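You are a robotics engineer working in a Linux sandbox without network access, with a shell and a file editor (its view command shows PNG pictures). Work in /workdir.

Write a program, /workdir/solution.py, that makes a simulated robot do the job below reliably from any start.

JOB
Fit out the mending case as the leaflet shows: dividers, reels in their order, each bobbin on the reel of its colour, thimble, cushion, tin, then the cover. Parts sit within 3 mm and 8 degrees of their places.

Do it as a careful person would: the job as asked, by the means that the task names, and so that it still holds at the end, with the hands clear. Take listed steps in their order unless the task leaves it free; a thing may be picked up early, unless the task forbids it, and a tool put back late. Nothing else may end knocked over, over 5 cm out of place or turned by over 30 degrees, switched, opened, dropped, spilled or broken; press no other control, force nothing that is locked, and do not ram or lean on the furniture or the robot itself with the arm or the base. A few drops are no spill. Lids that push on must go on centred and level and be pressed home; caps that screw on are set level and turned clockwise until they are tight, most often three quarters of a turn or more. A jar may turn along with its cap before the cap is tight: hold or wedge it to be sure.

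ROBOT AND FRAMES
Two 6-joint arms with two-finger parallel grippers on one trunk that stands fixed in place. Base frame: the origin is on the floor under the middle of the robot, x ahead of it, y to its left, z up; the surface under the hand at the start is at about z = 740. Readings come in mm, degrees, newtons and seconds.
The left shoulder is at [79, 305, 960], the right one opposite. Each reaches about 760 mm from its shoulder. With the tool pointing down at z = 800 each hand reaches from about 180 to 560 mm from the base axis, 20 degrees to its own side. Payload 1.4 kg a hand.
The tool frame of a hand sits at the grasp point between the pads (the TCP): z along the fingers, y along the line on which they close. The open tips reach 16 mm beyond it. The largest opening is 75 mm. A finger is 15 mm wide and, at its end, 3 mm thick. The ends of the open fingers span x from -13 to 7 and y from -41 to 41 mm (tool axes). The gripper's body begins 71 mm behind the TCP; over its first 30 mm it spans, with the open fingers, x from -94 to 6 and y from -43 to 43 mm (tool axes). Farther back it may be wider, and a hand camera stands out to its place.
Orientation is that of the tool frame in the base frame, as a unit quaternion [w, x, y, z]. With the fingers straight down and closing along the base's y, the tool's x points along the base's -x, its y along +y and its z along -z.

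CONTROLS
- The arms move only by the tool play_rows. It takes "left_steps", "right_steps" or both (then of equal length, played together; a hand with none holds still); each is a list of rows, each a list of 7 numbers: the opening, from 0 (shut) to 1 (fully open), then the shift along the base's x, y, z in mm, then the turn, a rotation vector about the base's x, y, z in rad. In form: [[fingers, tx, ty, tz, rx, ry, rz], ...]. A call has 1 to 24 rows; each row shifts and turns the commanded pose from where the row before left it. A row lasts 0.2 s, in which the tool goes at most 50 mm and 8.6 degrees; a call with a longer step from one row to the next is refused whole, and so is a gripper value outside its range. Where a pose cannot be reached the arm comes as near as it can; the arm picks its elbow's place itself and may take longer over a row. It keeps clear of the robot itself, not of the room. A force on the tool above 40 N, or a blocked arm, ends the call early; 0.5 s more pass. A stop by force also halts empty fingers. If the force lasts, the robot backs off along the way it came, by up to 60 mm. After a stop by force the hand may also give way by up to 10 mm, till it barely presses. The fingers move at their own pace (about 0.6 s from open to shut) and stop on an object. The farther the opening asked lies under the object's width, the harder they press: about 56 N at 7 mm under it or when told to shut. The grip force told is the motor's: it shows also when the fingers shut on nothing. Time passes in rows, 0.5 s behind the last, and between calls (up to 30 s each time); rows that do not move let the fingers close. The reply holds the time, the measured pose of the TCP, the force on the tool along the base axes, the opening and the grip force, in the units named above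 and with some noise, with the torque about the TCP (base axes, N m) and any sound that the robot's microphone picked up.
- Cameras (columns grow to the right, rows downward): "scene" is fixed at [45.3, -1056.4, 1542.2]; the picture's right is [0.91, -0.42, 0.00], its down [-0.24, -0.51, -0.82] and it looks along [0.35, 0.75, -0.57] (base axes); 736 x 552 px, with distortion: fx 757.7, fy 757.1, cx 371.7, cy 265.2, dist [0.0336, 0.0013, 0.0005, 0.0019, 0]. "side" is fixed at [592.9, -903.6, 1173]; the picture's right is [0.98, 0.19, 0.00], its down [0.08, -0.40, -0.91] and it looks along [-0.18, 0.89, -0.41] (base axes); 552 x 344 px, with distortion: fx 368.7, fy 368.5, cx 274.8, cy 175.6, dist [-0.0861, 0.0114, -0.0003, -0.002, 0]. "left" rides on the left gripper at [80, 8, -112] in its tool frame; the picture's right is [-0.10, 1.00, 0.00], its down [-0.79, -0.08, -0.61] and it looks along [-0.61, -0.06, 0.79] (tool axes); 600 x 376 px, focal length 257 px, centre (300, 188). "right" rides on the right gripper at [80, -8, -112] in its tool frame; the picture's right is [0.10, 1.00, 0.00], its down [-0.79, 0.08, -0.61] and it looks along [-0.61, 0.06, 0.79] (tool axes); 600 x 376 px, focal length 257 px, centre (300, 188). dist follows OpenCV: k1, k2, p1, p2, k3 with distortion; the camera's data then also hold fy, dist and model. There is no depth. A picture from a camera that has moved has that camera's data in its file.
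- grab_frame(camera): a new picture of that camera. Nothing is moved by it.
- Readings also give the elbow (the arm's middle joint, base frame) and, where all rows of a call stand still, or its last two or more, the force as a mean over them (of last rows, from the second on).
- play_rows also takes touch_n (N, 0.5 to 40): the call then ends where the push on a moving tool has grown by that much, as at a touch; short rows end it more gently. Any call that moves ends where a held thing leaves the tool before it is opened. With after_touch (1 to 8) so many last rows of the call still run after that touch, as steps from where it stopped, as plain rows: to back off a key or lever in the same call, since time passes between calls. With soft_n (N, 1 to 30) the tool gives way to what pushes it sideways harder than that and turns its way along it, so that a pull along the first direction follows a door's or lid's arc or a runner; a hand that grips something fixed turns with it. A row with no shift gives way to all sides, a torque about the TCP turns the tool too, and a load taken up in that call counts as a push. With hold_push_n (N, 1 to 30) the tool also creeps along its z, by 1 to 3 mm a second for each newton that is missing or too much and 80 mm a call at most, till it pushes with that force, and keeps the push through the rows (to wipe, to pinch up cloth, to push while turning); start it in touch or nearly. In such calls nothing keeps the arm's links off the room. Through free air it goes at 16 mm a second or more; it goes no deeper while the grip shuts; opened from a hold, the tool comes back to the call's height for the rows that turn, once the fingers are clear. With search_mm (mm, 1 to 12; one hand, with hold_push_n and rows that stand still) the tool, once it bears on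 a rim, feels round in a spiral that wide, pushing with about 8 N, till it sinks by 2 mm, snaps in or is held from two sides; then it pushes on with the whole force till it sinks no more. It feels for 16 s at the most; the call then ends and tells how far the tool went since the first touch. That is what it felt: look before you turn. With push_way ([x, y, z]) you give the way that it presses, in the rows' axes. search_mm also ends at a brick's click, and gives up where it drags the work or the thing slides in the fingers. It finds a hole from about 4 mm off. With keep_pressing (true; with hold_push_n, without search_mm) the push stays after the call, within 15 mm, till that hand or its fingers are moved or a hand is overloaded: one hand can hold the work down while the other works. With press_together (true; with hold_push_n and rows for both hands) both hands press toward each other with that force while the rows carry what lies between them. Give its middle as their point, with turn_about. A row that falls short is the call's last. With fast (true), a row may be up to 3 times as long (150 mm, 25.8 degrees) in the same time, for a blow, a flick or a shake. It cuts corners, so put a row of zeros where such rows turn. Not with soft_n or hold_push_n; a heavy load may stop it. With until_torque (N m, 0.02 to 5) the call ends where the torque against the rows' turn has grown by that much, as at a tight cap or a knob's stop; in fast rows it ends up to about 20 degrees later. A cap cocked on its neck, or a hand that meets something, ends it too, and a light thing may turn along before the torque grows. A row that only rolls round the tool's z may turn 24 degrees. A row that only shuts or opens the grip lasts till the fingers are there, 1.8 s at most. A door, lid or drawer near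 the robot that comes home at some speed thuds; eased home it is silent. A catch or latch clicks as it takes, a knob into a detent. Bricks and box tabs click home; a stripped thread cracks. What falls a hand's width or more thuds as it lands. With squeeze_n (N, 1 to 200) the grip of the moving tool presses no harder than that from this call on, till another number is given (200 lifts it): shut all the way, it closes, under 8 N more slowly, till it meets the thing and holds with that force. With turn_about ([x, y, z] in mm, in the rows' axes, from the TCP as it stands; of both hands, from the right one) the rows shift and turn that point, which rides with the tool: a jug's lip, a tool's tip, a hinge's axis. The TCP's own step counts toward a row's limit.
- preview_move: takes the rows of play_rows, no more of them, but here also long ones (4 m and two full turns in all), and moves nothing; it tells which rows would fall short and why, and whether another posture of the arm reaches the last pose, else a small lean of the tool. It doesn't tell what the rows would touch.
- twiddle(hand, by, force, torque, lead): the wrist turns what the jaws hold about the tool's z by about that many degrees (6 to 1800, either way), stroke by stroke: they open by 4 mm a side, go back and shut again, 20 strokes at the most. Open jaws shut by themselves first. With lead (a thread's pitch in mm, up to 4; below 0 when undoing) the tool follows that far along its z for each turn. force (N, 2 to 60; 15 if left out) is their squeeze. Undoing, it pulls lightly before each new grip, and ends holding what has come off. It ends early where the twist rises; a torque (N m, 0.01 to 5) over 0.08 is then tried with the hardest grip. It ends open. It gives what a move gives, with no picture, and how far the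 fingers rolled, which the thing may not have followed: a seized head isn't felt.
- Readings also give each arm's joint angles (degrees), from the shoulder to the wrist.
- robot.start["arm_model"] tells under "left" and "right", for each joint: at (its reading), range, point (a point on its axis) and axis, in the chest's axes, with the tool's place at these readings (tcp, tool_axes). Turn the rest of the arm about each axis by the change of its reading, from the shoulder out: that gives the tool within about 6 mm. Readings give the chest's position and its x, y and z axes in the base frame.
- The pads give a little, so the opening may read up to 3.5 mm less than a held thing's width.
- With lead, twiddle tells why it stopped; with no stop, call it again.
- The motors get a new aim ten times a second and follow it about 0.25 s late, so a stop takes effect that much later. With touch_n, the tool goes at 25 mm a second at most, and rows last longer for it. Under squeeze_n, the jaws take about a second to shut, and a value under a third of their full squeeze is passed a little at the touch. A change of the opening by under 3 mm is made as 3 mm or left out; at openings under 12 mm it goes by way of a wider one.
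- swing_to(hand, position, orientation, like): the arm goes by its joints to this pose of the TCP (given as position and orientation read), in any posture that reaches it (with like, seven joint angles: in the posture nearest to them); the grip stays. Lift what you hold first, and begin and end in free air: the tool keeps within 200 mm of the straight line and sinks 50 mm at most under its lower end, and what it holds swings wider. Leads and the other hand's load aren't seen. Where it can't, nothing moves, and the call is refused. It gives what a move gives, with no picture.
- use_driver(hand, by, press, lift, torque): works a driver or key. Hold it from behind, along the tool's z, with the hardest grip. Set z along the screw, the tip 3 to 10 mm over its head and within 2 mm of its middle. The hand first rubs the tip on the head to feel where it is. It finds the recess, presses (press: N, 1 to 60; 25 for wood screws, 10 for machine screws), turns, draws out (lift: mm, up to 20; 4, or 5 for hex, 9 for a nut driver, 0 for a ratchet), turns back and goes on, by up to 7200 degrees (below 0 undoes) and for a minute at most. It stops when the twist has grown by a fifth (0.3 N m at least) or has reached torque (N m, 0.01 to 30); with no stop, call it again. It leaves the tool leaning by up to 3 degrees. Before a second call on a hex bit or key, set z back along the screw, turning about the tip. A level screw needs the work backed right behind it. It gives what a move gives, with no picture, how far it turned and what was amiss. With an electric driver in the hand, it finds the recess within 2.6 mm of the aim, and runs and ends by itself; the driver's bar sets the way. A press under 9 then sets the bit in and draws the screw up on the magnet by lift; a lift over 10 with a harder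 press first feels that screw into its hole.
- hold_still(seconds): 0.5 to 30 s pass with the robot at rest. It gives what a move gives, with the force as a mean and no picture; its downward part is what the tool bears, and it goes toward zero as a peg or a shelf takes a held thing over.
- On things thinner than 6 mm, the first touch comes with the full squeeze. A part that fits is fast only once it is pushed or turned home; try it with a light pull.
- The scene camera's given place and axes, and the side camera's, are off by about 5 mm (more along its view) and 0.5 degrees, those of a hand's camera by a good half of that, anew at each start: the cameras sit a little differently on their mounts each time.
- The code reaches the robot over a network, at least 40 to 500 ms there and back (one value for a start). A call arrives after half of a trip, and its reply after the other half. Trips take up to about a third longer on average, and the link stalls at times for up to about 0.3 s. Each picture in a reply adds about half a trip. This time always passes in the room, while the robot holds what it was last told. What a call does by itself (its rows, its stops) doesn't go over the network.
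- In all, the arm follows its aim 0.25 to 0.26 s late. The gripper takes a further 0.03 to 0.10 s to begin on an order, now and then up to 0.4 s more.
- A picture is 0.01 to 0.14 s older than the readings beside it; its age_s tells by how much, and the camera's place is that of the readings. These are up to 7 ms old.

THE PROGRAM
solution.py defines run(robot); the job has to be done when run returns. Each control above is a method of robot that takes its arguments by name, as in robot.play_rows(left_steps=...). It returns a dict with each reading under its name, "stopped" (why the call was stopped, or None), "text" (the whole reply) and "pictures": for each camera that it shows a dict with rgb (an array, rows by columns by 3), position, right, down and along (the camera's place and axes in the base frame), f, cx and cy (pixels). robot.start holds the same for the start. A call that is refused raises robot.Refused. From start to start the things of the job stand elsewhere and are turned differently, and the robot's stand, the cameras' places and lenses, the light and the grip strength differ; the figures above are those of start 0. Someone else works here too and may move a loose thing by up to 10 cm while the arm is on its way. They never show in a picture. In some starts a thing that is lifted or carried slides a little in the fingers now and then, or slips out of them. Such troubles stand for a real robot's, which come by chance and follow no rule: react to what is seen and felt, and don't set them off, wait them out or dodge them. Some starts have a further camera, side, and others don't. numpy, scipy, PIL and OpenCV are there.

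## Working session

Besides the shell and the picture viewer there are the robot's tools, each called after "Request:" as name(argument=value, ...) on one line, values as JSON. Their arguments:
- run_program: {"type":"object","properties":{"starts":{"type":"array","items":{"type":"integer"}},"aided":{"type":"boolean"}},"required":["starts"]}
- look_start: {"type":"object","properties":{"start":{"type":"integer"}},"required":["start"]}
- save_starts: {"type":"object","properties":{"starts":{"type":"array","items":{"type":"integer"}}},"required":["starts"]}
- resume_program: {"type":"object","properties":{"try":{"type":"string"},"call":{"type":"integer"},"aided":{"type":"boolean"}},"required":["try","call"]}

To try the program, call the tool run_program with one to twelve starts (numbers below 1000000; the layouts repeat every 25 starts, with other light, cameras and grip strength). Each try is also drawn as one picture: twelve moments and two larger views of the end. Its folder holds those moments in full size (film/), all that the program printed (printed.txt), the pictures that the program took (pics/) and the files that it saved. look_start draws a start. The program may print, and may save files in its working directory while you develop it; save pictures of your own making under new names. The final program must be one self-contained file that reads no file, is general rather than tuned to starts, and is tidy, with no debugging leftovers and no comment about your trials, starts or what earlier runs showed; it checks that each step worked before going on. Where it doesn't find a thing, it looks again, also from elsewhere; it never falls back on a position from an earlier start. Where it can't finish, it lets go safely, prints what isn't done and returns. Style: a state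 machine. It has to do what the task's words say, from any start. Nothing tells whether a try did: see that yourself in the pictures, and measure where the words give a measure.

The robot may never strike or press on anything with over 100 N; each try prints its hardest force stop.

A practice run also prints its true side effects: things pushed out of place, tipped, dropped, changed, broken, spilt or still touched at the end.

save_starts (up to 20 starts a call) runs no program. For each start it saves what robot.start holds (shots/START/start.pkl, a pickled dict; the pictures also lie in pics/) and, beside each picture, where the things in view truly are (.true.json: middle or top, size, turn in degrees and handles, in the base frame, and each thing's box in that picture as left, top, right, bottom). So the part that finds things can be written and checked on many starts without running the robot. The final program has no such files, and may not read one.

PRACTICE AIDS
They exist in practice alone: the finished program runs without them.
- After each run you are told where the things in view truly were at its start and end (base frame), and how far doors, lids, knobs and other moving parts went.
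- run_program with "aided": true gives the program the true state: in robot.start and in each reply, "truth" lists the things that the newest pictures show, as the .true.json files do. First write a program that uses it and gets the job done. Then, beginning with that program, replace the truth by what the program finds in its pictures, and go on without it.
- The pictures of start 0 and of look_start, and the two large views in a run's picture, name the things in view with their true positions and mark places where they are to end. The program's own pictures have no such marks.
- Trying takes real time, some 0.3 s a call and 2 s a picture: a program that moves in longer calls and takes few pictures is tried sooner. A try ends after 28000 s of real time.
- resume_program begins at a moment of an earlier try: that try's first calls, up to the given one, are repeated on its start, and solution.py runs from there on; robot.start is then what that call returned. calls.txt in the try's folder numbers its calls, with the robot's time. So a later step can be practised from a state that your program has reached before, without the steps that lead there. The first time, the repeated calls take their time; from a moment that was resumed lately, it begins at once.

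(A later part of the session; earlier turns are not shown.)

```bash
cd /workdir/dev/src; cat 30_models* 35_hand* 40_kinematics*
```

```text
# ---------------------------------------------------------------- the things, in mm

UP, OUT, IN, DOWN = (0, 1), (1, 0), (-1, 0), (0, -1)


def around_middle(half_x, half_y):
    return (-half_x, half_x), (-half_y, half_y)


# The case: x along its length, y toward the spindles, z up from the table.
FLOOR, RIM, SPINDLE_TOP, SPINDLES = 8.0, 32.0, 62.0, (-90, -30, 30, 90)
CASE = Model(
    [rectangle(*around_middle(120, 64), RIM, OUT, BRIGHT, (UP, IN)),
     rectangle(*around_middle(124.5, 68.3), RIM, IN, LIT_WOOD, (UP, (-1, 0.3))),
     rectangle(*around_middle(130.6, 74.6), 7.7, IN, WOODY, (UP, IN)),
     rectangle(*around_middle(130.8, 74.7), 2.0, UP, WOODY, (OUT,)),
     rectangle((70.2, 109.9), (-55.1, -11.2), 10.4, IN, CRIMSON, (UP, IN), 3),
     *(circle((x, -33.1, 14.7), radius, inward, BRIGHT, (UP, (-inward[0], 0.3)))
       for x, radius, inward in ((-30, 24.65, IN), (-30, 22.4, OUT),
                                 (30, 21.15, IN), (30, 18.9, OUT)))],
    [*(Solid.box(x, y, (0, RIM - 1)) for x, y in (
        ((-125, 125), (-69, -64.5)), ((-125, 125), (64.5, 69)),
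        ((-125, -120.5), (-69, 69)), ((120.5, 125), (-69, 69)))),
     Solid.box(*around_middle(129.5, 73.5), (0, FLOOR - 1)),
     *(Solid.round(2.5, (FLOOR, SPINDLE_TOP), (x, 33)) for x in SPINDLES)])

# A divider: x along its length, z up from its lower edge. The rack's origin is under the long one.
DIVIDER_HEIGHT, RACK_PLATE, RACK_PITCH = 24.0, 6.0, 40.0


def divider(half_length, notches):
    ends = np.sort([-half_length, half_length, *np.add.outer(notches, (-3.7, 3.7)).ravel()])
    edges = [rectangle(span, (-2.25, 2.25), DIVIDER_HEIGHT, IN, BRIGHT, (UP,), 3)
             for span in ends.reshape(-1, 2)]
    return Model(edges, [Solid.box(*around_middle(half_length - 0.5, 1.5), (0, 23))])


LONG_DIVIDER, SHORT_DIVIDER = divider(119.7, (-60, 0, 60)), divider(63.7, ())
RACK = Model([rectangle((-100.3, 100.3), (-140.2, 20.2), 5.0, IN, ANY_CHANGE, (UP, IN))])


def far_rim(radius, z, colour):
    return circle((0, 0, z), radius, IN, colour, (UP, IN), 48)


def near_rim(radius, z, colour):
    return circle((0, 0, z), radius, IN, colour, (UP, OUT), 48)


def band(radius, z, colour):
    return circle((0, 0, z), radius, UP, colour, (OUT,), 48)


def bore(z):
    return circle((0, 0, z), 3.0, OUT, BRIGHT, (UP,), 16)


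REEL = Model([far_rim(14.45, 38, BRIGHT), bore(38), band(14.3, 35, BRIGHT), band(13.4, 3.3, -BRIGHT)],
             flanks=[((13.4, 4), (13.4, 26), ANY_CHANGE)])
BOBBIN = Model([far_rim(10.4, 12, ANY_CHANGE), near_rim(10.4, 12, BRIGHT), bore(12),
                band(10.4, 0.2, ANY_CHANGE)])
THIMBLE = Model([far_rim(7.7, 23, BRIGHT), near_rim(7.7, 23, BRIGHT)])
CUSHION = Model([far_rim(18.1, 34.2, PINK), near_rim(18.1, 34.2, BRIGHT), band(20.5, 22.3, PINK),
                 band(20.4, -0.3, WOODY)], flanks=[((20.5, 5), (20.5, 16), WOODY)])
TIN = Model([far_rim(16.2, 46, ANY_CHANGE), near_rim(16.2, 46, ANY_CHANGE), band(17, 35.5, -YELLOW),
             band(17, 30.2, YELLOW), band(17, 10.2, -YELLOW), band(17, 1.0, YELLOW)])

COVER_HEIGHT, KNOB_TOP = 62.0, 84.0
COVER = Model([rectangle(*around_middle(130, 74.3), COVER_HEIGHT, IN, BRIGHT, (UP, IN), 6),
               rectangle(*around_middle(130, 74), 0, UP, BRIGHT, (OUT,), 6),
               rectangle(*around_middle(128, 72.3), 0, UP, BRIGHT, (IN,), 6),
               far_rim(12.3, 83.3, BRIGHT)], flanks=[((13, 72), (13, 82), BRIGHT)])
# ---------------------------------------------------------------- the hand, in its tool frame

FULL_OPENING, FINGERTIP = 75.0, 16.0
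FINGER_SECTIONS = ((16, -6, 3), (0, -21, 5), (-30, -46, 15), (-55, -95, 29), (-72, -95, 29))
FINGERS = [[Solid([(x, side * y, z) for z, back, thickness in sections
                   for x in (back, 7.5) for y in (0, thickness)])
            for sections in (FINGER_SECTIONS[:3], FINGER_SECTIONS[2:])] for side in (-1, 1)]
PALM = Solid.box((-96, 12), (-58, 58), (-105, -55))
WRIST_BODY = [Solid.round(36, (-135, -100), (-44, 0)), Solid.round(84, (-205, -130), (-44, 0)),
              Solid.round(50, (-280, -205), (-44, 0)), Solid.box((-10, 80), (-14, 14), (-130, -114)),
              Solid.box((-11, 11), (-22, 22), (-21, 2)).at(pose((80, 0, -112), turn(EY, -37.7)))]
FINGER_POINTS = [np.concatenate([tip.surface(5), root.surface(11)]) for tip, root in FINGERS]
BODY_POINTS = np.concatenate([solid.surface(18) for solid in (PALM, *WRIST_BODY)])


def hand_solids(opening):
    return [PALM] + [solid.at(pose(side * opening / 2 * EY))
                     for side, finger in zip((-1, 1), FINGERS) for solid in finger]


def hand_points(opening):
    return np.concatenate([BODY_POINTS, *(finger + side * opening / 2 * EY
                                          for side, finger in zip((-1, 1), FINGER_POINTS))])


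def finger_outline():
    """The edges of the open fingers as the hand's own camera sees them."""
    outer = ((10, 2.37), (5, 3.28), (0, 4.2), (-10, 5.78), (-20, 9.21), (-30, 13.56),
             (-40, 17.7), (-50, 21.82))
    inner = ((8, -13.59), (3, -18.11), (-4, -22.8), (-12, -27.78), (-20, -32.86), (-30, -39.21))
    edges = []
    for side in (-1, 1):
        pad = np.array([1.8, side * FULL_OPENING / 2, -1.5])
        for corners, inward, step in (
                ([(6, side * y, z) for z, y in outer], -side * EY, 2.1),
                ([(x, 0, z) for z, x in inner], EX, 2.1),
                ([(6, side * y, 12.95) for y in (0.8, 2.0)], -EZ, 0.4)):
            edges += [line(pad + a, pad + b, inward, -BRIGHT, (-EZ,), step)
                      for a, b in itertools.pairwise(corners)]
    return Model(edges)
# ---------------------------------------------------------------- kinematics and calibration

UPPER_ARM, FOREARM, FOREARM_BEND, WRIST = 264.0, 252.2, 13.76, 74.0
WRIST_TO_TCP = np.array([44.0, 0.0, 166.3])
JOINT_RANGE = np.array([(-110, 110), (-25, 110), (30, 168), (-86, 86), (-84, 84), (-115, 115)])
LONGEST_STRETCH = 513.0

# What an arm's errors are expected to be and how widely they vary: the zeros of its six joints,
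# the pose of its stand, the pose of its gripper, and five ways in which it sags.
USUAL_ERRORS = np.r_[np.zeros(18), 0.35, 1.0, 0.9, 0.0, 0.0]
ERROR_SPREAD = np.r_[[2.0] * 6, 0.7, 1.0, 0.7, 5, 5, 5, [0.4] * 3, [1.5] * 3, 0.4, 0.5, 0.5, 2, 2]


class Kinematics:
    """One arm's geometry as its motors read it, and the errors by which it truly differs."""

    def __init__(self, sign):
        self.shoulder = np.array([60.0, 300.0 * sign, 960.0])
        self.errors = USUAL_ERRORS.copy()

    def forward(self, joints):
        swing, lift, elbow, pitch, lean, roll = np.moveaxis(joints, -1, 0)
        wrist = 20 * EX + sum(length * turn(EY, angle)[..., 2] for length, angle in (
            (UPPER_ARM, lift), (FOREARM, lift + elbow - FOREARM_BEND),
            (WRIST, lift + elbow + pitch)))
        rotation = turn(EY, lift + elbow + pitch) @ turn(EX, lean) @ turn(EZ, roll)
        stand = pose(self.shoulder, turn(EZ, swing))
        return stand @ pose(wrist + rotation @ WRIST_TO_TCP, rotation)

    def inverse(self, reading):
        """The joint angles for a pose as it is read, and how far the arm is stretched there."""
        rotation = reading[..., :3, :3]
        wrist = reading[..., :3, 3] - rotation @ WRIST_TO_TCP - self.shoulder
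        swing = bearing(wrist)
        hand = np.moveaxis(turn(EZ, -swing) @ rotation, (-2, -1), (0, 1))
        pitch, roll = np.arctan2(hand[0, 2], hand[2, 2]), np.arctan2(hand[1, 0], hand[1, 1])
        lean = np.arcsin(np.clip(-hand[1, 2], -1, 1))
        out = norm(wrist[..., :2], axis=-1) - 20 - WRIST * np.sin(pitch)
        up = wrist[..., 2] - WRIST * np.cos(pitch)
        stretch = np.hypot(out, up)
        cosine = (stretch ** 2 - UPPER_ARM ** 2 - FOREARM ** 2) / (2 * UPPER_ARM * FOREARM)
        bend = np.arccos(np.clip(cosine, -1, 1))
        lift = np.arctan2(out, up) - np.arctan2(FOREARM * np.sin(bend),
                                                UPPER_ARM + FOREARM * np.cos(bend))
        elbow = bend + np.radians(FOREARM_BEND)
        rest = np.degrees([lift, elbow, pitch % (2 * np.pi) - lift - elbow, lean, roll])
        return np.stack([swing, *rest], -1), stretch

    def true_pose(self, joints, errors=None):
        errors = self.errors if errors is None else errors
        _, lift, elbow, pitch, lean, _ = np.radians(np.moveaxis(joints, -1, 0))
        forearm, hand = np.sin(lift + elbow - np.radians(FOREARM_BEND)) - 1, lift + elbow + pitch
        sag, none = errors[18:], np.zeros_like(lift)
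        sag = np.stack([none, sag[0] * np.sin(lift) + sag[3] * forearm, sag[4] * forearm,
                        sag[1] * np.sin(hand), sag[2] * np.sin(lean) * np.cos(hand), none], -1)
        stand = pose(self.shoulder) @ from_twist(errors[6:12]) @ pose(-self.shoulder)
        return stand @ self.forward(joints + errors[:6] + sag) @ from_twist(errors[12:18])

    def truth_for(self, reading):
        joints, _ = self.inverse(reading)
        return self.true_pose(joints) @ inv(self.forward(joints)) @ reading

    def reading_for(self, target):
        reading = target
        for _ in range(4):
            reading = reading @ inv(self.truth_for(reading)) @ target
        return reading

    def slack(self, target):
        """How far inside its limits the arm is at a true pose (degrees, or mm of stretch)."""
        joints, stretch = self.inverse(self.reading_for(target))
        inside = np.minimum(joints - JOINT_RANGE[:, 0], JOINT_RANGE[:, 1] - joints).min(-1)
        return np.minimum(inside, LONGEST_STRETCH - stretch)


class Calibration:
    """Finds both arms' errors from what their cameras saw of things that stood still."""

    def __init__(self, arms):
        self.arms, self.landmarks, self.sightings = arms, [], []

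    def new_landmark(self, frame):
        self.landmarks.append([*frame[:2, 3], yaw_of(frame)])
        return len(self.landmarks) - 1

    def add(self, landmark, arm, picture, fit):
        tool = inv(fit.pose) @ picture.camera @ inv(arm.mount)
        carry = twists_into(tool)
        scatter = 0.5 * carry @ inv(fit.information + 1e-4 * np.eye(6)) @ carry.T
        scatter += np.diag([0.15] * 3 + [0.6] * 3) ** 2
        whiten = inv(np.linalg.cholesky(scatter))
        self.sightings.append((self.arms.index(arm), landmark, picture.joints, tool, whiten))

    def solve(self):
        which, landmark, joints, tool, whiten = map(np.array, zip(*self.sightings))
        split = len(self.arms) * len(USUAL_ERRORS)

        def misfit(values):
            errors, marks = values[:split].reshape(len(self.arms), -1), values[split:]
            x, y, yaw = marks.reshape(-1, 3)[landmark].T
            seen = pose(np.c_[x, y, np.full(len(x), TABLE)], turn(EZ, yaw)) @ tool
            for k, arm in enumerate(self.arms):
                own = which == k
                if own.any():
                    seen[own] = inv(arm.kinematics.true_pose(joints[own], errors[k])) @ seen[own]
            off = np.einsum("nij,nj->ni", whiten, to_twist(seen))
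            off /= (1 + (off ** 2).sum(1, keepdims=True) / 20) ** 0.4
            return np.r_[off.ravel(), ((errors - USUAL_ERRORS) / ERROR_SPREAD).ravel()]

        start = np.concatenate([*(arm.kinematics.errors for arm in self.arms), *self.landmarks])
        values = least_squares(misfit, start, x_scale="jac", max_nfev=15, ftol=1e-3).x
        for arm, errors in zip(self.arms, np.split(values[:split], len(self.arms))):
            arm.kinematics.errors = errors
        self.landmarks = list(values[split:].reshape(-1, 3))
```

```bash
cd /workdir/dev/src; cat 45_search* 47_things*
```

```text
# ---------------------------------------------------------------- searching the table

CELL = 3.0
GRID = np.stack(np.meshgrid(np.arange(130, 990, CELL), np.arange(-690, 690, CELL), [TABLE],
                            indexing="ij"), -1)[:, :, 0]


def table_grey(picture):
    """The table's colour, from the middle of the table."""
    points = GRID[::3, ::3].reshape(-1, 3)
    points = points[(np.abs(points[:, :2] - (500, 0)) < (110, 450)).all(1)]
    pixels = picture.project(points[picture.shows(points)])
    colours = picture.sample(pixels[None, pixels[:, 1] < 140])[0]
    grey = np.ones(3)
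    for tolerance in (0.3, 0.1, 0.04):
        scaled = colours / grey
        grey = np.median(colours[np.ptp(scaled, axis=1) < tolerance * scaled.mean(1)], 0)
    return grey


def wood_map(picture):
    warmth, _, brightness = shades(picture.smooth)
    return np.clip((warmth - 0.17) / 0.1, -1, 1) * (brightness > -1.8)


def paper_map(picture):
    warmth, _, brightness = shades(picture.smooth)
    return np.clip((brightness - 0.35) / 0.1, -1, 1) * (warmth < 0.3)


def knob_map(picture):
    """How far each greyish spot is greener than the greyish ring around it is on most sides."""
    warmth, greenness, brightness = shades(cv2.GaussianBlur(picture.rgb, (0, 0), 3))
    greyish = (np.abs(warmth) < 0.35) & (np.abs(greenness) < 0.2) & (brightness > -1)
    tint = np.where(greyish, picture.tint(3), 1)
    rings = [np.roll(tint, np.round(radius * way[:2]).astype(int), (0, 1))
             for radius in (19, 26) for way in ring_directions(6)]
    return np.clip(tint - np.sort(rings, 0)[-4], -0.03, 0.07) * greyish


def top_view(pictures, image_of, height=0.0, others=()):
    """The mean of the pictures' images seen from above, at a height over the table."""
    total = np.zeros((*GRID.shape[:2], 2), np.float32)
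    for picture in pictures:
        shown = picture.open_view(others)
        image = np.dstack([image_of(picture) * shown, shown]).astype(np.float32)
        pixels = picture.project(GRID + height * EZ).clip(-9, 9999).astype(np.float32)
        nearness = (300 / norm(GRID - picture.eye, axis=2, keepdims=True)) ** 2
        total += cv2.remap(image, pixels[..., 0], pixels[..., 1], cv2.INTER_LINEAR) * nearness
    return total[..., 0] / (total[..., 1] + 0.3)


def peaks(score, count, apart):
    """The grid cells with the highest scores that lie that far apart."""
    score, cells = score.copy(), []
    for _ in range(count):
        cell = np.unravel_index(np.argmax(score), score.shape)
        if score[cell] > 0:
            cells.append(cell)
            score[norm(GRID - GRID[cell], axis=2) < apart] = 0
    return cells


def find_rectangles(view, half_x, half_y, count=3, yaws=range(-90, 90, 6), open_behind=False):
    """The poses at which a top view is high within a rectangle and low around it."""
    steps = int((np.hypot(half_x, half_y) + 30) / CELL)
    offsets = CELL * np.stack(np.mgrid[-steps:steps + 1, -steps:steps + 1], -1)
    scores = []
    for yaw in yaws:
        local = offsets @ turn(EZ, yaw)[:2, :2]
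        outside = (np.abs(local) - (half_x, half_y)).max(2)
        inner, border = outside < 0, (outside > 6) & (outside < 28)
        if open_behind:
            border &= local[..., 0] < half_x
        kernel = inner / inner.sum() - 0.8 * border / border.sum()
        scores.append(cv2.filter2D(view, -1, kernel, borderType=cv2.BORDER_CONSTANT))
    scores = np.array(scores)
    return [standing(*GRID[cell][:2], yaws[np.argmax(scores[:, cell[0], cell[1]])])
            for cell in peaks(scores.max(0), count, 45)]


def either_way(frames):
    return [frame @ standing(0, 0, yaw, 0) for frame in frames for yaw in (0, 180)]
# ---------------------------------------------------------------- finding and following things

NEAR, WIDE = (6, 3, 2), (16, 10, 6, 3, 2)
PINCH, HOVER = np.array([1.0, 0.0, 12.0]), 25.0


def pinches(places, tilts, lowest):
    """Tool poses that pinch at the places (x, y, z, yaw), with the fingertips no lower than that."""
    x, y, z, yaw, tilt = np.array([(*place, tilt) for place in places for tilt in tilts]).T
    z = np.maximum(z, lowest + 4 * np.cos(np.radians(tilt)) + 5 * np.abs(np.sin(np.radians(tilt))))
    grips = pointing_down(np.c_[x, y, z], yaw, tilt) @ pose(-PINCH)
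    return grips[clearance(grips, BODY_POINTS, [Solid.box(*around_middle(500, 500), (-99, 0))]) > 3]


class Thing:
    """Something on the table or in a holder: the rack, the case or a hand.

    Its pose is None for as long as its place isn't known.
    """

    model, solids = None, ()
    spread, least_support, least_count = (0.3, 0.3, 3, 6, 6, 1), 0.6, 30

    def __init__(self, name):
        self.name, self.holder, self.local = name, None, None

    @property
    def pose(self):
        if self.holder is None:
            return self.local
        return None if self.holder.pose is None else self.holder.pose @ self.local

    def put(self, frame, holder=None):
        self.holder, self.local = holder, frame if holder is None else inv(holder.pose) @ frame

    def shape(self):
        return [] if self.pose is None else placed(self.solids, self.pose)

    def fit(self, picture, guess, others, reaches, spread=None, pivot=np.eye(4)):
        return Fit(picture, self.model, guess, spread or self.spread, reaches, others, pivot)

    def sound(self, fit, picture, others):
        """Whether the fit is good enough to be believed."""
        return fit.support > self.least_support and fit.count > self.least_count

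    def follow(self, picture, others):
        """Measure it anew where it was, if it is still there."""
        guess = self.pose if self.holder else levelled(self.pose)
        for reaches in (NEAR, WIDE):
            fit = self.fit(picture, guess, others, reaches)
            if self.sound(fit, picture, others):
                self.put(fit.pose, self.holder)
                return fit
        return None

    def find(self, pictures, others):
        """Look for it all over the pictures."""
        fits = []
        for guess in self.guesses(pictures, others):
            corners = apply(guess, np.concatenate([solid.corners for solid in self.solids]))
            views = sorted(pictures, key=lambda picture: norm(picture.eye - guess[:3, 3])
                           / (picture.pick(picture.open_view(others), corners).mean() + 0.01) ** 2)
            for picture in views[:3]:
                fit = self.fit(picture, guess, others, WIDE)
                if self.sound(fit, picture, others):
                    fits.append(fit)
        if fits:
            self.put(max(fits, key=lambda fit: fit.count * fit.support ** 4).pose)
        return bool(fits)


class Holder(Thing):
    """A thing in which dividers stand; they count among its edges."""

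    bare = None

    def __init__(self, name, dividers):
        super().__init__(name)
        self.dividers = dividers

    @property
    def model(self):
        model = self.bare
        for part in self.dividers:
            model = model.joined(part.model, part.local) if part.holder is self else model
        return model


class Case(Holder):
    bare = CASE
    solids = [Solid.box(*around_middle(131, 75), (0, FLOOR)),
              *(Solid.box((-126, 126), (side * 64, side * 70), (0, RIM)) for side in (-1, 1)),
              *(Solid.box((side * 120, side * 126), (-70, 70), (0, RIM)) for side in (-1, 1)),
              *(Solid.round(3, (0, SPINDLE_TOP), (x, 33)) for x in SPINDLES),
              Solid.round(11, (0, 20), (-90, -33)), Solid.round(6.5, (0, 34), (-90, -33)),
              Solid.round(24.7, (0, 15), (-30, -33)), Solid.round(21.2, (0, 15), (30, -33))]
    spread, least_support, least_count = (1, 1, 3, 6, 6, 3), 0.55, 50
    half_size, width, opening, release, squeeze = (131, 75), 6.0, 24.0, 20.0, 200
    grips = pinches([*itertools.product(SPINDLES, (-67, 67), [0], (0, 180)),
                     *itertools.product((-123, 123), (-33, 33), [0], (-90, 90))],
                    (-15, 0, 15, 30, 45), 18)

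    def guesses(self, pictures, others):
        return either_way(find_rectangles(top_view(pictures, wood_map, 16, others), 133, 78))

    def fit_roughly(self, picture, guess=None):
        """Its fit in a picture whose pose may be some degrees off, or None."""
        guess = self.pose if guess is None else guess
        fit = self.fit(picture, guess, (), (20, 12, 8, 4, 2), (3, 3, 4, 15, 15, 10))
        return fit if self.sound(fit, picture, ()) and fit.support > 0.68 else None


class Rack(Holder):
    bare, solids = RACK, [Solid.box((-101, 101), (-141, 21), (0, RACK_PLATE + 6))]
    least_support, least_count = 0.55, 50

    def __init__(self, name, dividers):
        super().__init__(name, dividers)
        for k, part in enumerate(dividers):
            part.holder, part.local = self, pose((0, -k * RACK_PITCH, RACK_PLATE))

    def guesses(self, pictures, others):
        middles = find_rectangles(top_view(pictures, wood_map, 8, others), 102, 82)
        return [middle @ pose(60 * EY) for middle in either_way(middles)]


class Leaflet(Thing):
    solids = [Solid([(x, y, z) for x, z in ((-3, 0), (149, 268), (230, 0)) for y in (-218, 218)])]

    def find(self, pictures, others):
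        view = top_view(pictures, paper_map, 0, others) * (GRID[..., 0] > 500)
        strips = find_rectangles(view, 9, 213, 1, np.arange(-15, 15.1, 1.5), open_behind=True)
        if strips:
            self.put(strips[0] @ pose(-9 * EX))
        return bool(strips)


class Part(Thing):
    """A thing that goes into the case.

    seat is its place there, and entry how far over that it begins to engage. turns are the ways
    round that it may be taken; contacts are the points that must line up; offsets (x, y, yaw) are
    tried one after the other when it catches; nudge and press are how far it is pushed beyond its
    entry and its seat.
    """

    turns = standing(0, 0, np.array([0, 180]), 0)
    squeeze, nudge, press, steepest_seating, least_support_in_hand = 200, 8.0, 1.5, 31, 0.4
    offsets = ((0, 0, 0), (0, 0, 0), (1.5, 0, 0), (-1.5, 0, 0), (0, 1.5, 0), (0, -1.5, 0))

    def __init__(self, name, seat, entry):
        super().__init__(name)
        self.seat, self.entry = seat, entry

    @property
    def opening(self):
        return self.width + 20

    @property
    def release(self):
        """The opening that lets go of it, which the compartments limit."""
        return min(self.width + 10, 47)

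    @property
    def approach(self):
        """The height over its seat at which it is brought."""
        return self.entry + HOVER

    def follow_in_hand(self, picture, others):
        """Measure how it lies between the pads, where it can slide and swivel."""
        grip = inv(self.local)
        pivot = pose(apply(grip, PINCH), turn(EZ, bearing(grip[:3, 1]) - 90))
        fit = self.fit(picture, self.pose, others, (8, 4, 2), self.spread_in_hand, pivot)
        if fit.support > self.least_support_in_hand:
            self.put(fit.pose, self.holder)

    def sits(self, picture, others):
        """Whether the picture shows it in its seat."""
        fit = self.fit(picture, self.pose, others, NEAR, (1.5, 1.5, self.spread[2], 1.5, 1.5, 1.5))
        off = to_twist(inv(self.pose) @ fit.pose)
        return self.sound(fit, picture, others) and norm(off[3:]) < 2.8 and norm(off[:3]) < 5


class Divider(Part):
    width, press, least_count = 4.0, 6.0, 12
    spread, spread_in_hand = (0.3, 0.3, 3, 5, 5, 1), (0.3, 1, 1, 3, 2, 1)

    def __init__(self, name, model, half_length, held_at, seat):
        super().__init__(name, seat, RIM - FLOOR)
        self.model = model
        self.solids = [Solid.box(*around_middle(half_length, 2), (0, DIVIDER_HEIGHT))]
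        self.contacts = np.outer((-half_length, half_length), EX)
        self.grips = pinches([(held_at, 0, 0, 0)], range(-15, 31, 5), 9)


class Cover(Part):
    model = COVER
    solids = [Solid.box(*around_middle(130, 74.5), (0, COVER_HEIGHT)),
              Solid.round(13, (COVER_HEIGHT, KNOB_TOP))]
    least_support, least_count, least_support_in_hand = 0.45, 25, 0.6
    half_size, width, approach = (130, 74.5), 26.0, SPINDLE_TOP - FLOOR + 18
    nudge, press, steepest_seating = 15.0, 8.0, 46
    spread_in_hand = (0.4, 0.5, 3, 2, 0.4, 1)
    contacts = np.array(list(itertools.product((-128, 128), (-72, 72), [0])))
    grips = pinches([(0, 0, 76, yaw) for yaw in range(0, 180, 10)], range(10, 71, 5), 0)
    offsets = ((0, 0, 0), (0, 0, 1), (0, 0, -1), (0, 0, 0), (2.5, 0, 0), (-2.5, 0, 0),
               (0, 2.5, 0), (0, -2.5, 0), (0, 0, 2), (0, 0, -2))

    def contrast(self, pictures, frames, others):
        """How much greener the pictures are inside its outline than outside, for each frame."""
        contrast = np.zeros(len(frames))
        for picture in pictures:
            tint = np.where(picture.open_view(others), picture.tint(1.5), np.nan)
            for k, frame in enumerate(frames):
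                edges = COVER.edges_seen_from(apply(inv(frame), picture.eye))
                inner, outer = (picture.pick(tint, apply(frame, edges[:, 0] + way * edges[:, 2]))
                                for way in (7, -7))
                contrast[k] += np.nansum((inner - outer) * (np.abs(inner - outer) < 0.11))
        return contrast

    def find(self, pictures, others):
        knobs = top_view(pictures, knob_map, KNOB_TOP - 8, others)
        frames = [standing(*GRID[cell][:2], yaw)
                  for cell in peaks(knobs - 0.01, 4, 30) for yaw in range(0, 180, 2)]
        contrast = self.contrast(pictures, frames, others)
        if contrast.max(initial=0) > 1.2 * len(pictures) ** 0.6:
            self.put(frames[np.argmax(contrast)])
        return self.pose is not None

    def fit(self, picture, guess, others, reaches, *leeway):
        return super().fit(picture.tinted(), guess, others, (reaches[0] + 6, 10, 7, 5, 5), *leeway)

    def sound(self, fit, picture, others):
        return (super().sound(fit, picture, others)
                and self.contrast([picture], [fit.pose], others)[0] > 0.015 * fit.count)

    def sits(self, picture, others):
        """Over the case's colours only part of its outline shows."""
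        fit = self.fit(picture, self.pose, others, NEAR, (1, 1, 1, 1.5, 1.5, 1.5))
        off = to_twist(inv(self.pose) @ fit.pose)
        return fit.support > 0.25 and norm(off[3:]) < 3 and norm(off[:3]) < 2


class RoundPart(Part):
    """A part that stands on a round foot; looks are the colours of its top and up its side."""

    spread, least_support, least_count = (0.2, 0.2, 0.01, 6, 6, 0.7), 0.5, 8
    spread_in_hand, squeeze = (0.3, 1, 0.01, 2, 1, 1), 25
    turns = standing(0, 0, np.arange(0, 360, 15), 0)
    contacts = np.zeros((1, 3))

    def __init__(self, name, kind, top_colour, side_colours, place):
        super().__init__(name, pose(place), kind.entry)
        self.model, radius, height = kind.model, kind.radius, kind.height
        self.half_size, self.width = (radius, radius), 2 * radius
        self.solids = [Solid.round(radius + 0.3, (0, height))]
        self.grips = pinches([(0, 0, kind.held_at, 0)], (*range(5, 51, 5), 53, 54.5, 57), 2.5)
        self.looks = [(top_colour, True, 0.55 * radius, (height,), range(0, 360, 60)),
                      (top_colour, False, radius + 5, (height,), range(100, 261, 40)),
                      (top_colour, False, radius + 6, (0,), range(-80, 81, 40)),
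                      *((colour, True, 0.95 * radius, z, (-35, 0, 35)) for colour, z in side_colours)]

    def likeness(self, picture, places, others):
        """How well its colours are met at each of the places, and how well these are seen."""
        toward = unit((picture.eye - places) * (1, 1, 0))
        open_view = picture.open_view(others)
        slant = norm((picture.eye - places)[:, :2], axis=1) / (picture.eye[2] - places[:, 2])
        score, seen = 1.0, np.clip(slant / 0.1 - 1.5, 0, 1)
        for colour, wanted, radius, heights, angles in self.looks:
            points = np.array([places + radius * toward @ turn(EZ, angle) + z * EZ
                               for z in heights for angle in angles])
            shown = picture.pick(open_view, points)
            met = shown & (picture.pick(picture.colours[colour], points) == wanted)
            score, seen = score * met.sum(0) / np.maximum(shown.sum(0), 1), seen * shown.mean(0)
        return score, seen

    def guesses(self, pictures, others):
        total = np.zeros((2, *GRID.shape[:2]))
        for picture in pictures:
            near = norm(GRID - picture.eye, axis=2) < 480
            near[near] = picture.pick(picture.open_view(others), GRID[near])
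            score, seen = self.likeness(picture, GRID[near], others)
            total[:, near] += score * seen, seen
        return [pose(GRID[cell]) for cell in peaks(total[0] / (total[1] + 0.4) - 0.2, 2, 20)]

    def sound(self, fit, picture, others):
        score, seen = self.likeness(picture, fit.pose[None, :3, 3], others)
        return super().sound(fit, picture, others) and (score[0] > 0.3 or seen[0] < 0.2)


def parts_by_the_leaflet():
    """The parts in the order in which they go in, each with its place in the case."""
    kind = collections.namedtuple("Kind", "model radius height held_at entry")
    reel, bobbin = kind(REEL, 14.3, 38, 22, 54), kind(BOBBIN, 10.3, 12, 6, 16)
    threads = [*zip(("red", "blue", "green", "black"), SPINDLES)]
    return [
        Divider("long divider", LONG_DIVIDER, 119.7, 0, pose(FLOOR * EZ)),
        *(Divider(f"short divider {k}", SHORT_DIVIDER, 63.7, -33, standing(x, 0, 90, FLOOR))
          for k, x in enumerate((-60, 0, 60), 1)),
        *(RoundPart(f"{colour} reel", reel, "white", [(colour, (8, 16, 24))], (x, 33, FLOOR))
          for colour, x in threads),
        *(RoundPart(f"{colour} bobbin", bobbin, colour, [(colour, (5,))], (x, 33, FLOOR + 38))
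          for colour, x in threads),
        RoundPart("thimble", kind(THIMBLE, 9, 23, 12, 14), "shiny", [("steel", (4, 10))],
                  (-90, -33, 20)),
        RoundPart("cushion", kind(CUSHION, 20.5, 36, 17, 7), "pink", [("wood", (5, 11))],
                  (-30, -33, FLOOR)),
        RoundPart("tin", kind(TIN, 17, 46, 28, 7), "shiny", [("yellow", (3, 6, 31.5))],
                  (30, -33, FLOOR)),
        Cover("cover", pose(FLOOR * EZ), RIM - FLOOR)]
```

```bash
cd /workdir/dev/src; cat 50_arm* 60_bench*
```

```text
# ---------------------------------------------------------------- the arms

ROWS_PER_CALL, ROW_SHIFT, ROW_TURN = 24, 46.0, 8.0


class Setback(Exception):
    """A step did not go as planned."""


class Link:
    """The robot, with its newest readings."""

    def __init__(self, robot):
        self.robot, self.readings = robot, robot.start

    def call(self, control, **arguments):
        try:
            self.readings = getattr(self.robot, control)(**arguments)
        except self.robot.Refused as refusal:
            raise Setback(f"{control} was refused: {refusal}") from refusal
        return self.readings


class Arm:
    """An arm with its gripper and camera.

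    Poses are true ones unless they are called readings; aim is the reading that was last asked for.
    """

    def __init__(self, link, side):
        self.link, self.side = link, side
        self.sign = 1 if side == "left" else -1
        self.kinematics = Kinematics(self.sign)
        self.aim, self.opening, self.load, self.grey = self.reading, FULL_OPENING, None, None
        self.rest = pointing_down((250, 450 * self.sign, 950), 35 * self.sign)
        view = link.readings["pictures"][side]
        axes = Rotation.from_matrix(np.transpose([view["right"], view["down"], view["along"]]))
        self.mount = inv(self.reading) @ pose(view["position"], axes.as_matrix())

    def sensed(self, name):
        return np.array(self.link.readings[f"{self.side}_{name}"], float)

    @property
    def reading(self):
        w, x, y, z = self.sensed("orientation")
        return pose(self.sensed("position"), Rotation.from_quat([x, y, z, w]).as_matrix())

    @property
    def pose(self):
        return self.kinematics.truth_for(self.reading)

    @property
    def width(self):
        return float(self.sensed("width"))

    def reach_to(self, points):
        return norm((points - self.kinematics.shoulder)[..., :2], axis=-1)

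    def snap(self):
        self.link.call("hold_still", seconds=0.5)
        return self.link.robot.grab_frame(camera=self.side)["pictures"][self.side]

    def find_fingers(self):
        """Set the camera's place on the hand by where it sees the open fingers."""
        view = self.snap()
        picture = Picture(view, self.mount, np.median(view["rgb"][60:150], (0, 1)), [])
        fit = Fit(picture, finger_outline(), np.eye(4), (0.2, 0.2, 0.2, 3, 3, 3), (10, 6, 3, 2))
        if fit.support > 0.6:
            self.mount = inv(fit.pose) @ self.mount
        return fit.support > 0.6

    def look(self):
        view = self.snap()
        tool, (joints, _) = self.pose, self.kinematics.inverse(self.reading)
        if self.grey is None:
            self.grey = table_grey(Picture(view, tool @ self.mount, 1.0, []))
        hand = placed(hand_solids(self.width), tool)
        return Picture(view, tool @ self.mount, self.grey, hand, joints)

    def play(self, steps, **options):
        """Play steps, each a turn in degrees and a shift."""
        rows = [[self.opening / FULL_OPENING, *step[3:].tolist(), *np.radians(step[:3]).tolist()]
                for step in np.atleast_2d(steps)]
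        for first in range(0, len(rows), ROWS_PER_CALL):
            options[f"{self.side}_steps"] = rows[first:first + ROWS_PER_CALL]
            stopped = self.link.call("play_rows", **options)["stopped"]
            if stopped:
                self.aim = self.reading
                raise Setback(f"the {self.side} hand was stopped: {stopped}")

    def follow(self, readings):
        readings = np.concatenate([[self.aim], readings])
        self.play(difference(readings[:-1], readings[1:]))
        self.aim = readings[-1]

    def glide(self, target, step=30.0):
        """Go straight to the target, in steps no longer than that."""
        start = self.kinematics.truth_for(self.aim)
        way = difference(start, target)
        count = int(max(norm(way[3:]) / step, norm(way[:3]) / ROW_TURN * 1.1)) + 1
        self.follow(self.kinematics.reading_for(straight(start, target, count)))

    def allow_for_lag(self, share):
        """Take that share of how far the tool trails its aim in free air as there to stay."""
        self.aim = self.aim @ from_twist(share * to_twist(inv(self.aim) @ self.reading))

    def settle(self, target, points, allowed, tries):
        """Go to the target until the joints' friction leaves these points of the tool near enough."""
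        self.glide(target, 12)
        for _ in range(tries):
            off = (apply(self.pose, points) - apply(target, points)) * (1, 1, 0.6)
            if norm(off, axis=1).max() > allowed:
                self.allow_for_lag(0.5)
                self.glide(target, 12)

    def set_jaws(self, opening, **options):
        self.opening = float(np.clip(opening, 0, FULL_OPENING))
        self.play(np.zeros(6), **options)

    def room(self, tools, obstacles):
        """How much room the hand and its load have at each of these poses."""
        points = [hand_points(max(self.opening, self.width))]
        if self.load:
            points += [apply(self.load.local, solid.surface(10)) for solid in self.load.solids]
        return clearance(tools, np.concatenate(points), obstacles)

    def raised(self, tool, rise):
        """The pose so much higher, and nearer to the shoulder where the reach demands it."""
        inward = unit((self.kinematics.shoulder - tool[:3, 3]) * (1, 1, 0))
        poses = shifted(tool, rise * EZ + np.outer(np.arange(0, rise + 1, 5), inward))
        return poses[np.argmax(np.minimum(self.kinematics.slack(poses), 0))]

    def arc(self, start, end):
        """The readings on the way from one pose to another with every joint turning evenly."""
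        ends = self.kinematics.reading_for(np.array([start, end]))
        (first, last), _ = self.kinematics.inverse(ends)
        for count in itertools.count(1):
            path = self.kinematics.forward(np.linspace(first, last, count + 1))
            steps = difference(path[:-1], path[1:])
            if (norm(steps[:, 3:], axis=1).max() < ROW_SHIFT
                    and norm(steps[:, :3], axis=1).max() < ROW_TURN):
                return path[1:]

    def route(self, target, obstacles):
        """The readings on the lowest way to the target that keeps clear of the obstacles."""
        start = self.kinematics.truth_for(self.aim)
        ends, room_at_ends = np.array([start, target])[:, :3, 3], self.room([start, target], obstacles)

        def free(tools):
            away = norm(tools[:, None, :3, 3] - ends, axis=2)
            needed = (room_at_ends - 1.5 + 0.25 * np.maximum(away - 50, 0)).min(1)
            return (self.room(tools, obstacles) >= np.minimum(needed, 22)).all()

        middle = pointing_down((330, 230 * self.sign, 940), 0, 10)
        rises = sorted(itertools.product(range(0, 151, 30), repeat=2), key=sum)
        for by_way_of, (first, last) in itertools.product(([], [middle]), rises):
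            stops = [self.raised(start, first), *by_way_of, self.raised(target, last)]
            legs = [self.arc(*pair) for pair in itertools.pairwise(stops)]
            if first:
                legs.insert(0, self.kinematics.reading_for(straight(start, stops[0], first // 30)))
            if last:
                legs.append(self.kinematics.reading_for(straight(stops[-1], target, last // 30)))
            path = np.concatenate(legs)
            tools = np.concatenate([[start], self.kinematics.truth_for(path)])
            if all(free(straight(a, b, 3)) for a, b in itertools.pairwise(tools)):
                return path
        raise Setback(f"the {self.side} hand has no free way")

    def travel(self, target, obstacles):
        self.follow(self.route(target, obstacles))
        self.allow_for_lag(0.25)

    def viewpoint(self, point, obstacles, swivel=0.0, tilt=0.0, distance=260.0):
        """The pose nearest to the wished one that shows the point above the fingertips."""
        wishes = np.array(list(itertools.product(range(-30, 31, 15), range(-10, 46, 5),
                                                 range(0, 301, 20))))
        wishes = wishes[np.argsort(np.abs(wishes - (0, tilt, 0)) @ (0.7, 1, 0.3), kind="stable")]
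        yaws = bearing(point - self.kinematics.shoulder) + swivel + wishes[:, 0]
        ahead = self.mount[:3, 3] + np.outer(distance + wishes[:, 2], turn(EY, -15) @ EZ)
        tools = pointing_down(point, yaws, wishes[:, 1]) @ pose(-ahead)
        for tool in tools[self.kinematics.slack(tools) > 6]:
            if self.room(tool, obstacles)[0] > 20:
                return tool
        raise Setback(f"the {self.side} hand has nowhere to look from")
# ---------------------------------------------------------------- the bench, and plans on it

ROBOT = [Solid.box((-200, 168), (-435, 435), (785, 852)),
         *(Solid.round(55, (850, 1000), (60, y)) for y in (-300, 300))]
TABLE_TOP = Solid.box((150, 1100), (-800, 800), (TABLE - 100, TABLE))
UNSEEN_THINGS = Solid.box((150, 1100), (-800, 800), (TABLE - 100, TABLE + 90))
UNSEEN_LEAFLET = Solid.box((0, 400), (-700, 700), (0, 400)).at(pose((575, 0, TABLE), turn(EY, 30)))

# A part's way from its pose with a grip to a target: a seat in the case's frame, or a free spot.
Move = collections.namedtuple("Move", "cost arm part source grip target seating")
# The case's way over the table, with the hand on one of its walls.
Pull = collections.namedtuple("Pull", "cost arm grip path")


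def strain(arm, points):
    """How far the points lie outside of where the arm works with its fingers nearly upright."""
    reach = arm.reach_to(points)
    return np.maximum(reach - 525, 0) + 3 * np.maximum(260 - reach, 0)


def gaps(frames, half_size, points):
    """How far each of the points lies outside a rectangle at each of the frames."""
    local = (points[:, :2] - frames[..., None, :2, 3]) @ frames[..., :2, :2]
    return norm(np.maximum(np.abs(local) - half_size, 0), axis=-1)


def outline(thing):
    """Points that are spread over a thing's footprint."""
    corners = np.concatenate([solid.corners for solid in thing.shape()])[:, :2]
    flat = Solid([(*corner, z) for corner in corners for z in (0, 1)])
    return flat.surface(14)[:, :2]


class Bench:
    """What is known of the things, and the plans that follow from it."""

    def __init__(self, arms):
        self.arms, self.parts = arms, parts_by_the_leaflet()
        self.dividers = [part for part in self.parts if isinstance(part, Divider)]
        self.case, self.rack = Case("case", self.dividers), Rack("rack", self.dividers)
        self.leaflet, self.cover = Leaflet("leaflet"), self.parts[-1]
        self.things = [self.case, self.leaflet, self.rack, *self.parts]
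        self.area = None

    def left_to_do(self):
        return [part for part in self.parts if part.holder is not self.case]

    def missing(self):
        """The things whose place isn't known, those first that are easiest to tell apart."""
        things = [thing for thing in self.things if thing.local is None]
        return sorted(things, key=lambda thing: (
            thing is self.cover, -thing.width if isinstance(thing, RoundPart) else -np.inf))

    def on_table(self):
        return [thing for thing in self.things if thing.holder is None]

    def mark_area(self):
        """All that lies between the things is table."""
        self.area = ConvexHull(np.concatenate([outline(thing) for thing in self.on_table()]))

    def within_area(self, frames, half_size):
        corners = np.array(list(itertools.product(*around_middle(*half_size), [0], [1])))
        points = (frames @ corners.T)[:, :2]
        return (self.area.equations[:, :2] @ points + self.area.equations[:, 2:] < 0).all((1, 2))

    def shapes(self, *but):
        return [solid for thing in self.things if thing not in but for solid in thing.shape()]

    def screens(self, thing):
        """The solids that may hide the thing from a camera."""
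        held = [part for part in self.dividers if part.holder is thing]
        return self.shapes(thing, self.cover, *held)

    def obstacles(self, arm):
        unseen = [UNSEEN_THINGS] if self.missing() else []
        if self.leaflet.pose is None:
            unseen.append(UNSEEN_LEAFLET)
        return [*ROBOT, TABLE_TOP, *unseen, *self.shapes(arm.load)]

    def effort(self, arm, tools, rise, opening, solids):
        """What it costs the arm to come down to each of these poses; infinite where it can't."""
        slack = np.minimum(*map(arm.kinematics.slack, (tools, shifted(tools, rise * EZ))))
        cost, able = np.full(slack.shape, np.inf), slack > 1
        if able.any():
            room = clearance(tools[able], hand_points(opening), ROBOT + solids, 9.0)
            roll = arm.kinematics.inverse(tools[able])[0][:, 5]
            cost[able] = np.where(room > 1.2, 5 * (9 - room) + np.maximum(20 - slack[able], 0) ** 2 / 8
                                  + 0.1 * np.abs(roll), np.inf)
        return cost

    def plan_move(self, part, source, spot=None, case=None):
        """The best move of a part to a free spot, or else to its seat in a case at that pose."""
        seating, case = spot is None, self.case.pose if case is None else case
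        target = part.seat if seating else spot
        there = self.shapes(part)
        if seating:
            there = [solid for thing in self.things if self.case in (thing, thing.holder)
                     for solid in placed(thing.shape(), case @ inv(self.case.pose))]
        moves = []
        for arm in self.arms:
            if arm.load is part:
                grips, take = inv(part.local)[None], np.zeros((1, 1))
            elif arm.load or part.holder in self.arms:
                continue
            else:
                grips = part.grips[(tilt_of(part.grips) < part.steepest_seating) | (not seating)]
                take = self.effort(arm, source @ part.turns[:, None] @ grips, HOVER, part.opening,
                                   self.shapes(part) + placed(part.solids, source))
                grips, take = grips[np.isfinite(take).any(0)], take[:, np.isfinite(take).any(0)]
            if len(grips):
                places = (case if seating else np.eye(4)) @ target @ part.turns[:, None] @ grips
                leave = self.effort(arm, places, part.approach if seating else HOVER, part.release, there)
                total = take.min(0) + leave.min(0) + 0.5 * np.abs(tilt_of(grips) - 14)
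                k = np.argmin(total)
                moves.append(Move(total[k], arm, part, source @ part.turns[np.argmin(take[:, k])],
                                  grips[k], target @ part.turns[np.argmin(leave[:, k])], seating))
        return min((move for move in moves if np.isfinite(move.cost)), key=lambda move: move.cost,
                   default=None)

    def plan_stopover(self, part, case_path):
        """A move to a free spot off the case's path, from which the part can reach its seat."""
        yaws = range(0, 180, 15) if part is self.cover else [0]
        x, y, yaw = np.array([*itertools.product(range(240, 760, 20), range(-560, 561, 20), yaws)]).T
        spots = pose(np.c_[x, y, np.full(len(x), TABLE)], turn(EZ, yaw))
        spots = spots[self.within_area(spots, part.half_size)]
        taken = [outline(thing) for thing in self.on_table() if thing is not part]
        sweep = np.c_[outline(self.case), np.full(len(outline(self.case)), TABLE)]
        taken += [apply(frame @ inv(self.case.pose), sweep)[:, :2] for frame in case_path[::-3]]
        room = np.min([gaps(spots, part.half_size, points).min(1) for points in taken], 0)
        spots, room = spots[room > 18], room[room > 18]
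        places, source = spots[:, :3, 3], part.pose[:3, 3]
        seat = (case_path[-1] @ part.seat)[:3, 3]
        cost = (np.min([strain(arm, places) + strain(arm, seat) for arm in self.arms], 0)
                + np.min([strain(arm, places) + strain(arm, source) for arm in self.arms], 0)
                + 0.25 * norm(places - source, axis=1) + 1.5 * np.maximum(50 - room, 0))
        halfway = None
        for _ in range(min(30, len(spots))):
            k = np.argmin(cost)
            move = self.plan_move(part, part.pose, spots[k])
            if move and self.plan_move(part, spots[k], case=case_path[-1]):
                return move
            if move and not halfway and norm(places[k] - source) > 50:
                halfway = move
            cost += 60 * (norm(places - places[k], axis=1) < 45)
            cost[k] = np.inf
        if not halfway:
            raise Setback(f"there is no spot to put the {part.name} on")
        return halfway

    def in_the_way(self, paths, things):
        """For each path of the case, whether it comes too near each of the things."""
        ways = []
        for thing in things:
            gap = gaps(paths, self.case.half_size, outline(thing)).min(-1)
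            ways.append(gap.min(-1) < np.minimum(20, gap[..., 0] - 2))
        return np.reshape(ways, (len(things), *paths.shape[:-3]))

    def loose_parts(self):
        return [thing for thing in self.on_table() if isinstance(thing, RoundPart)]

    def plan_station(self):
        """Where the case is best fitted out: within easy reach, and with little to be moved."""
        start = levelled(self.case.pose)
        x, y, yaw = np.array([(*start[:2, 3], 0), *itertools.product(
            range(340, 541, 20), range(-140, 161, 20), range(-60, 61, 15))]).T
        stations = pose(np.c_[x, y, np.full(len(x), TABLE)], turn(EZ, yaw + yaw_of(start)))
        paths = np.array([[start, *straight(start, station, 8)] for station in stations])
        loose = self.loose_parts()
        fixed = [thing for thing in self.on_table() if thing not in (self.case, *loose)]
        cost = (120 + 0.3 * norm(stations[:, :3, 3] - start[:3, 3], axis=1) + 1.5 * np.abs(yaw)
                + 45 * self.in_the_way(paths, loose).sum(0))
        cost[self.in_the_way(paths, fixed).any(0) | ~self.within_area(stations, (105, 50))] = np.inf
        cost[0] = 0
        for part in self.left_to_do():
            seats = (stations @ part.seat)[:, :3, 3]
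            strains = [strain(arm, seats) for arm in self.arms]
            nearer = np.argmin([arm.reach_to(part.pose[:3, 3]) for arm in self.arms])
            cost += np.minimum(strains[nearer], strains[1 - nearer] + 45)
            cost[np.min(strains, 0) > 70] = np.inf
        dividers = [part for part in self.left_to_do() if isinstance(part, Divider)]
        for k in np.argsort(cost)[:np.isfinite(cost).sum()]:
            trials = stations[k] @ pose(np.array([(0, 0, 0)] if k == 0 else 12 * ring_directions(4)))
            if all(self.plan_move(part, part.pose, case=trial)
                   for part in dividers[::-1] for trial in trials):
                if k == 0:
                    return None
                count = int(norm(difference(start, stations[k]) * (2, 2, 2, 1, 1, 1)) / 12) + 1
                return np.array([start, *straight(start, stations[k], count)])
        raise Setback("there is no place for the case within reach")

    def plan_pull(self, path):
        """The grip on a wall that takes the case farthest along the path with the least twist."""
        case, pulls = self.case, []
        contents = [part for part in self.parts if part.holder is case]
        way = unit(apply(inv(path[0]), path[-1, :3, 3]))
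        lever = np.abs(np.cross(case.grips[:, :3, 3], way)[:, 2])
        for arm in self.arms:
            if arm.load:
                continue
            first = self.effort(arm, path[0] @ case.grips, HOVER, case.opening, self.shapes())
            for k in np.flatnonzero(np.isfinite(first)):
                along = self.effort(arm, path @ case.grips[k], 0, case.opening,
                                    self.shapes(case, *contents))
                count = np.argmax(np.r_[np.isinf(along), True])
                if count > min(2, len(path) - 1):
                    cost = (first[k] + along[:count].max() + 0.4 * lever[k]
                            + 0.3 * abs(tilt_of(case.grips[k]) - 14)
                            + (count < len(path)) * (40 + 8 * (len(path) - count)))
                    pulls.append(Pull(cost, arm, case.grips[k], path[:count]))
        if not pulls:
            raise Setback("no hand can take hold of the case")
        return min(pulls, key=lambda pull: pull.cost)
```

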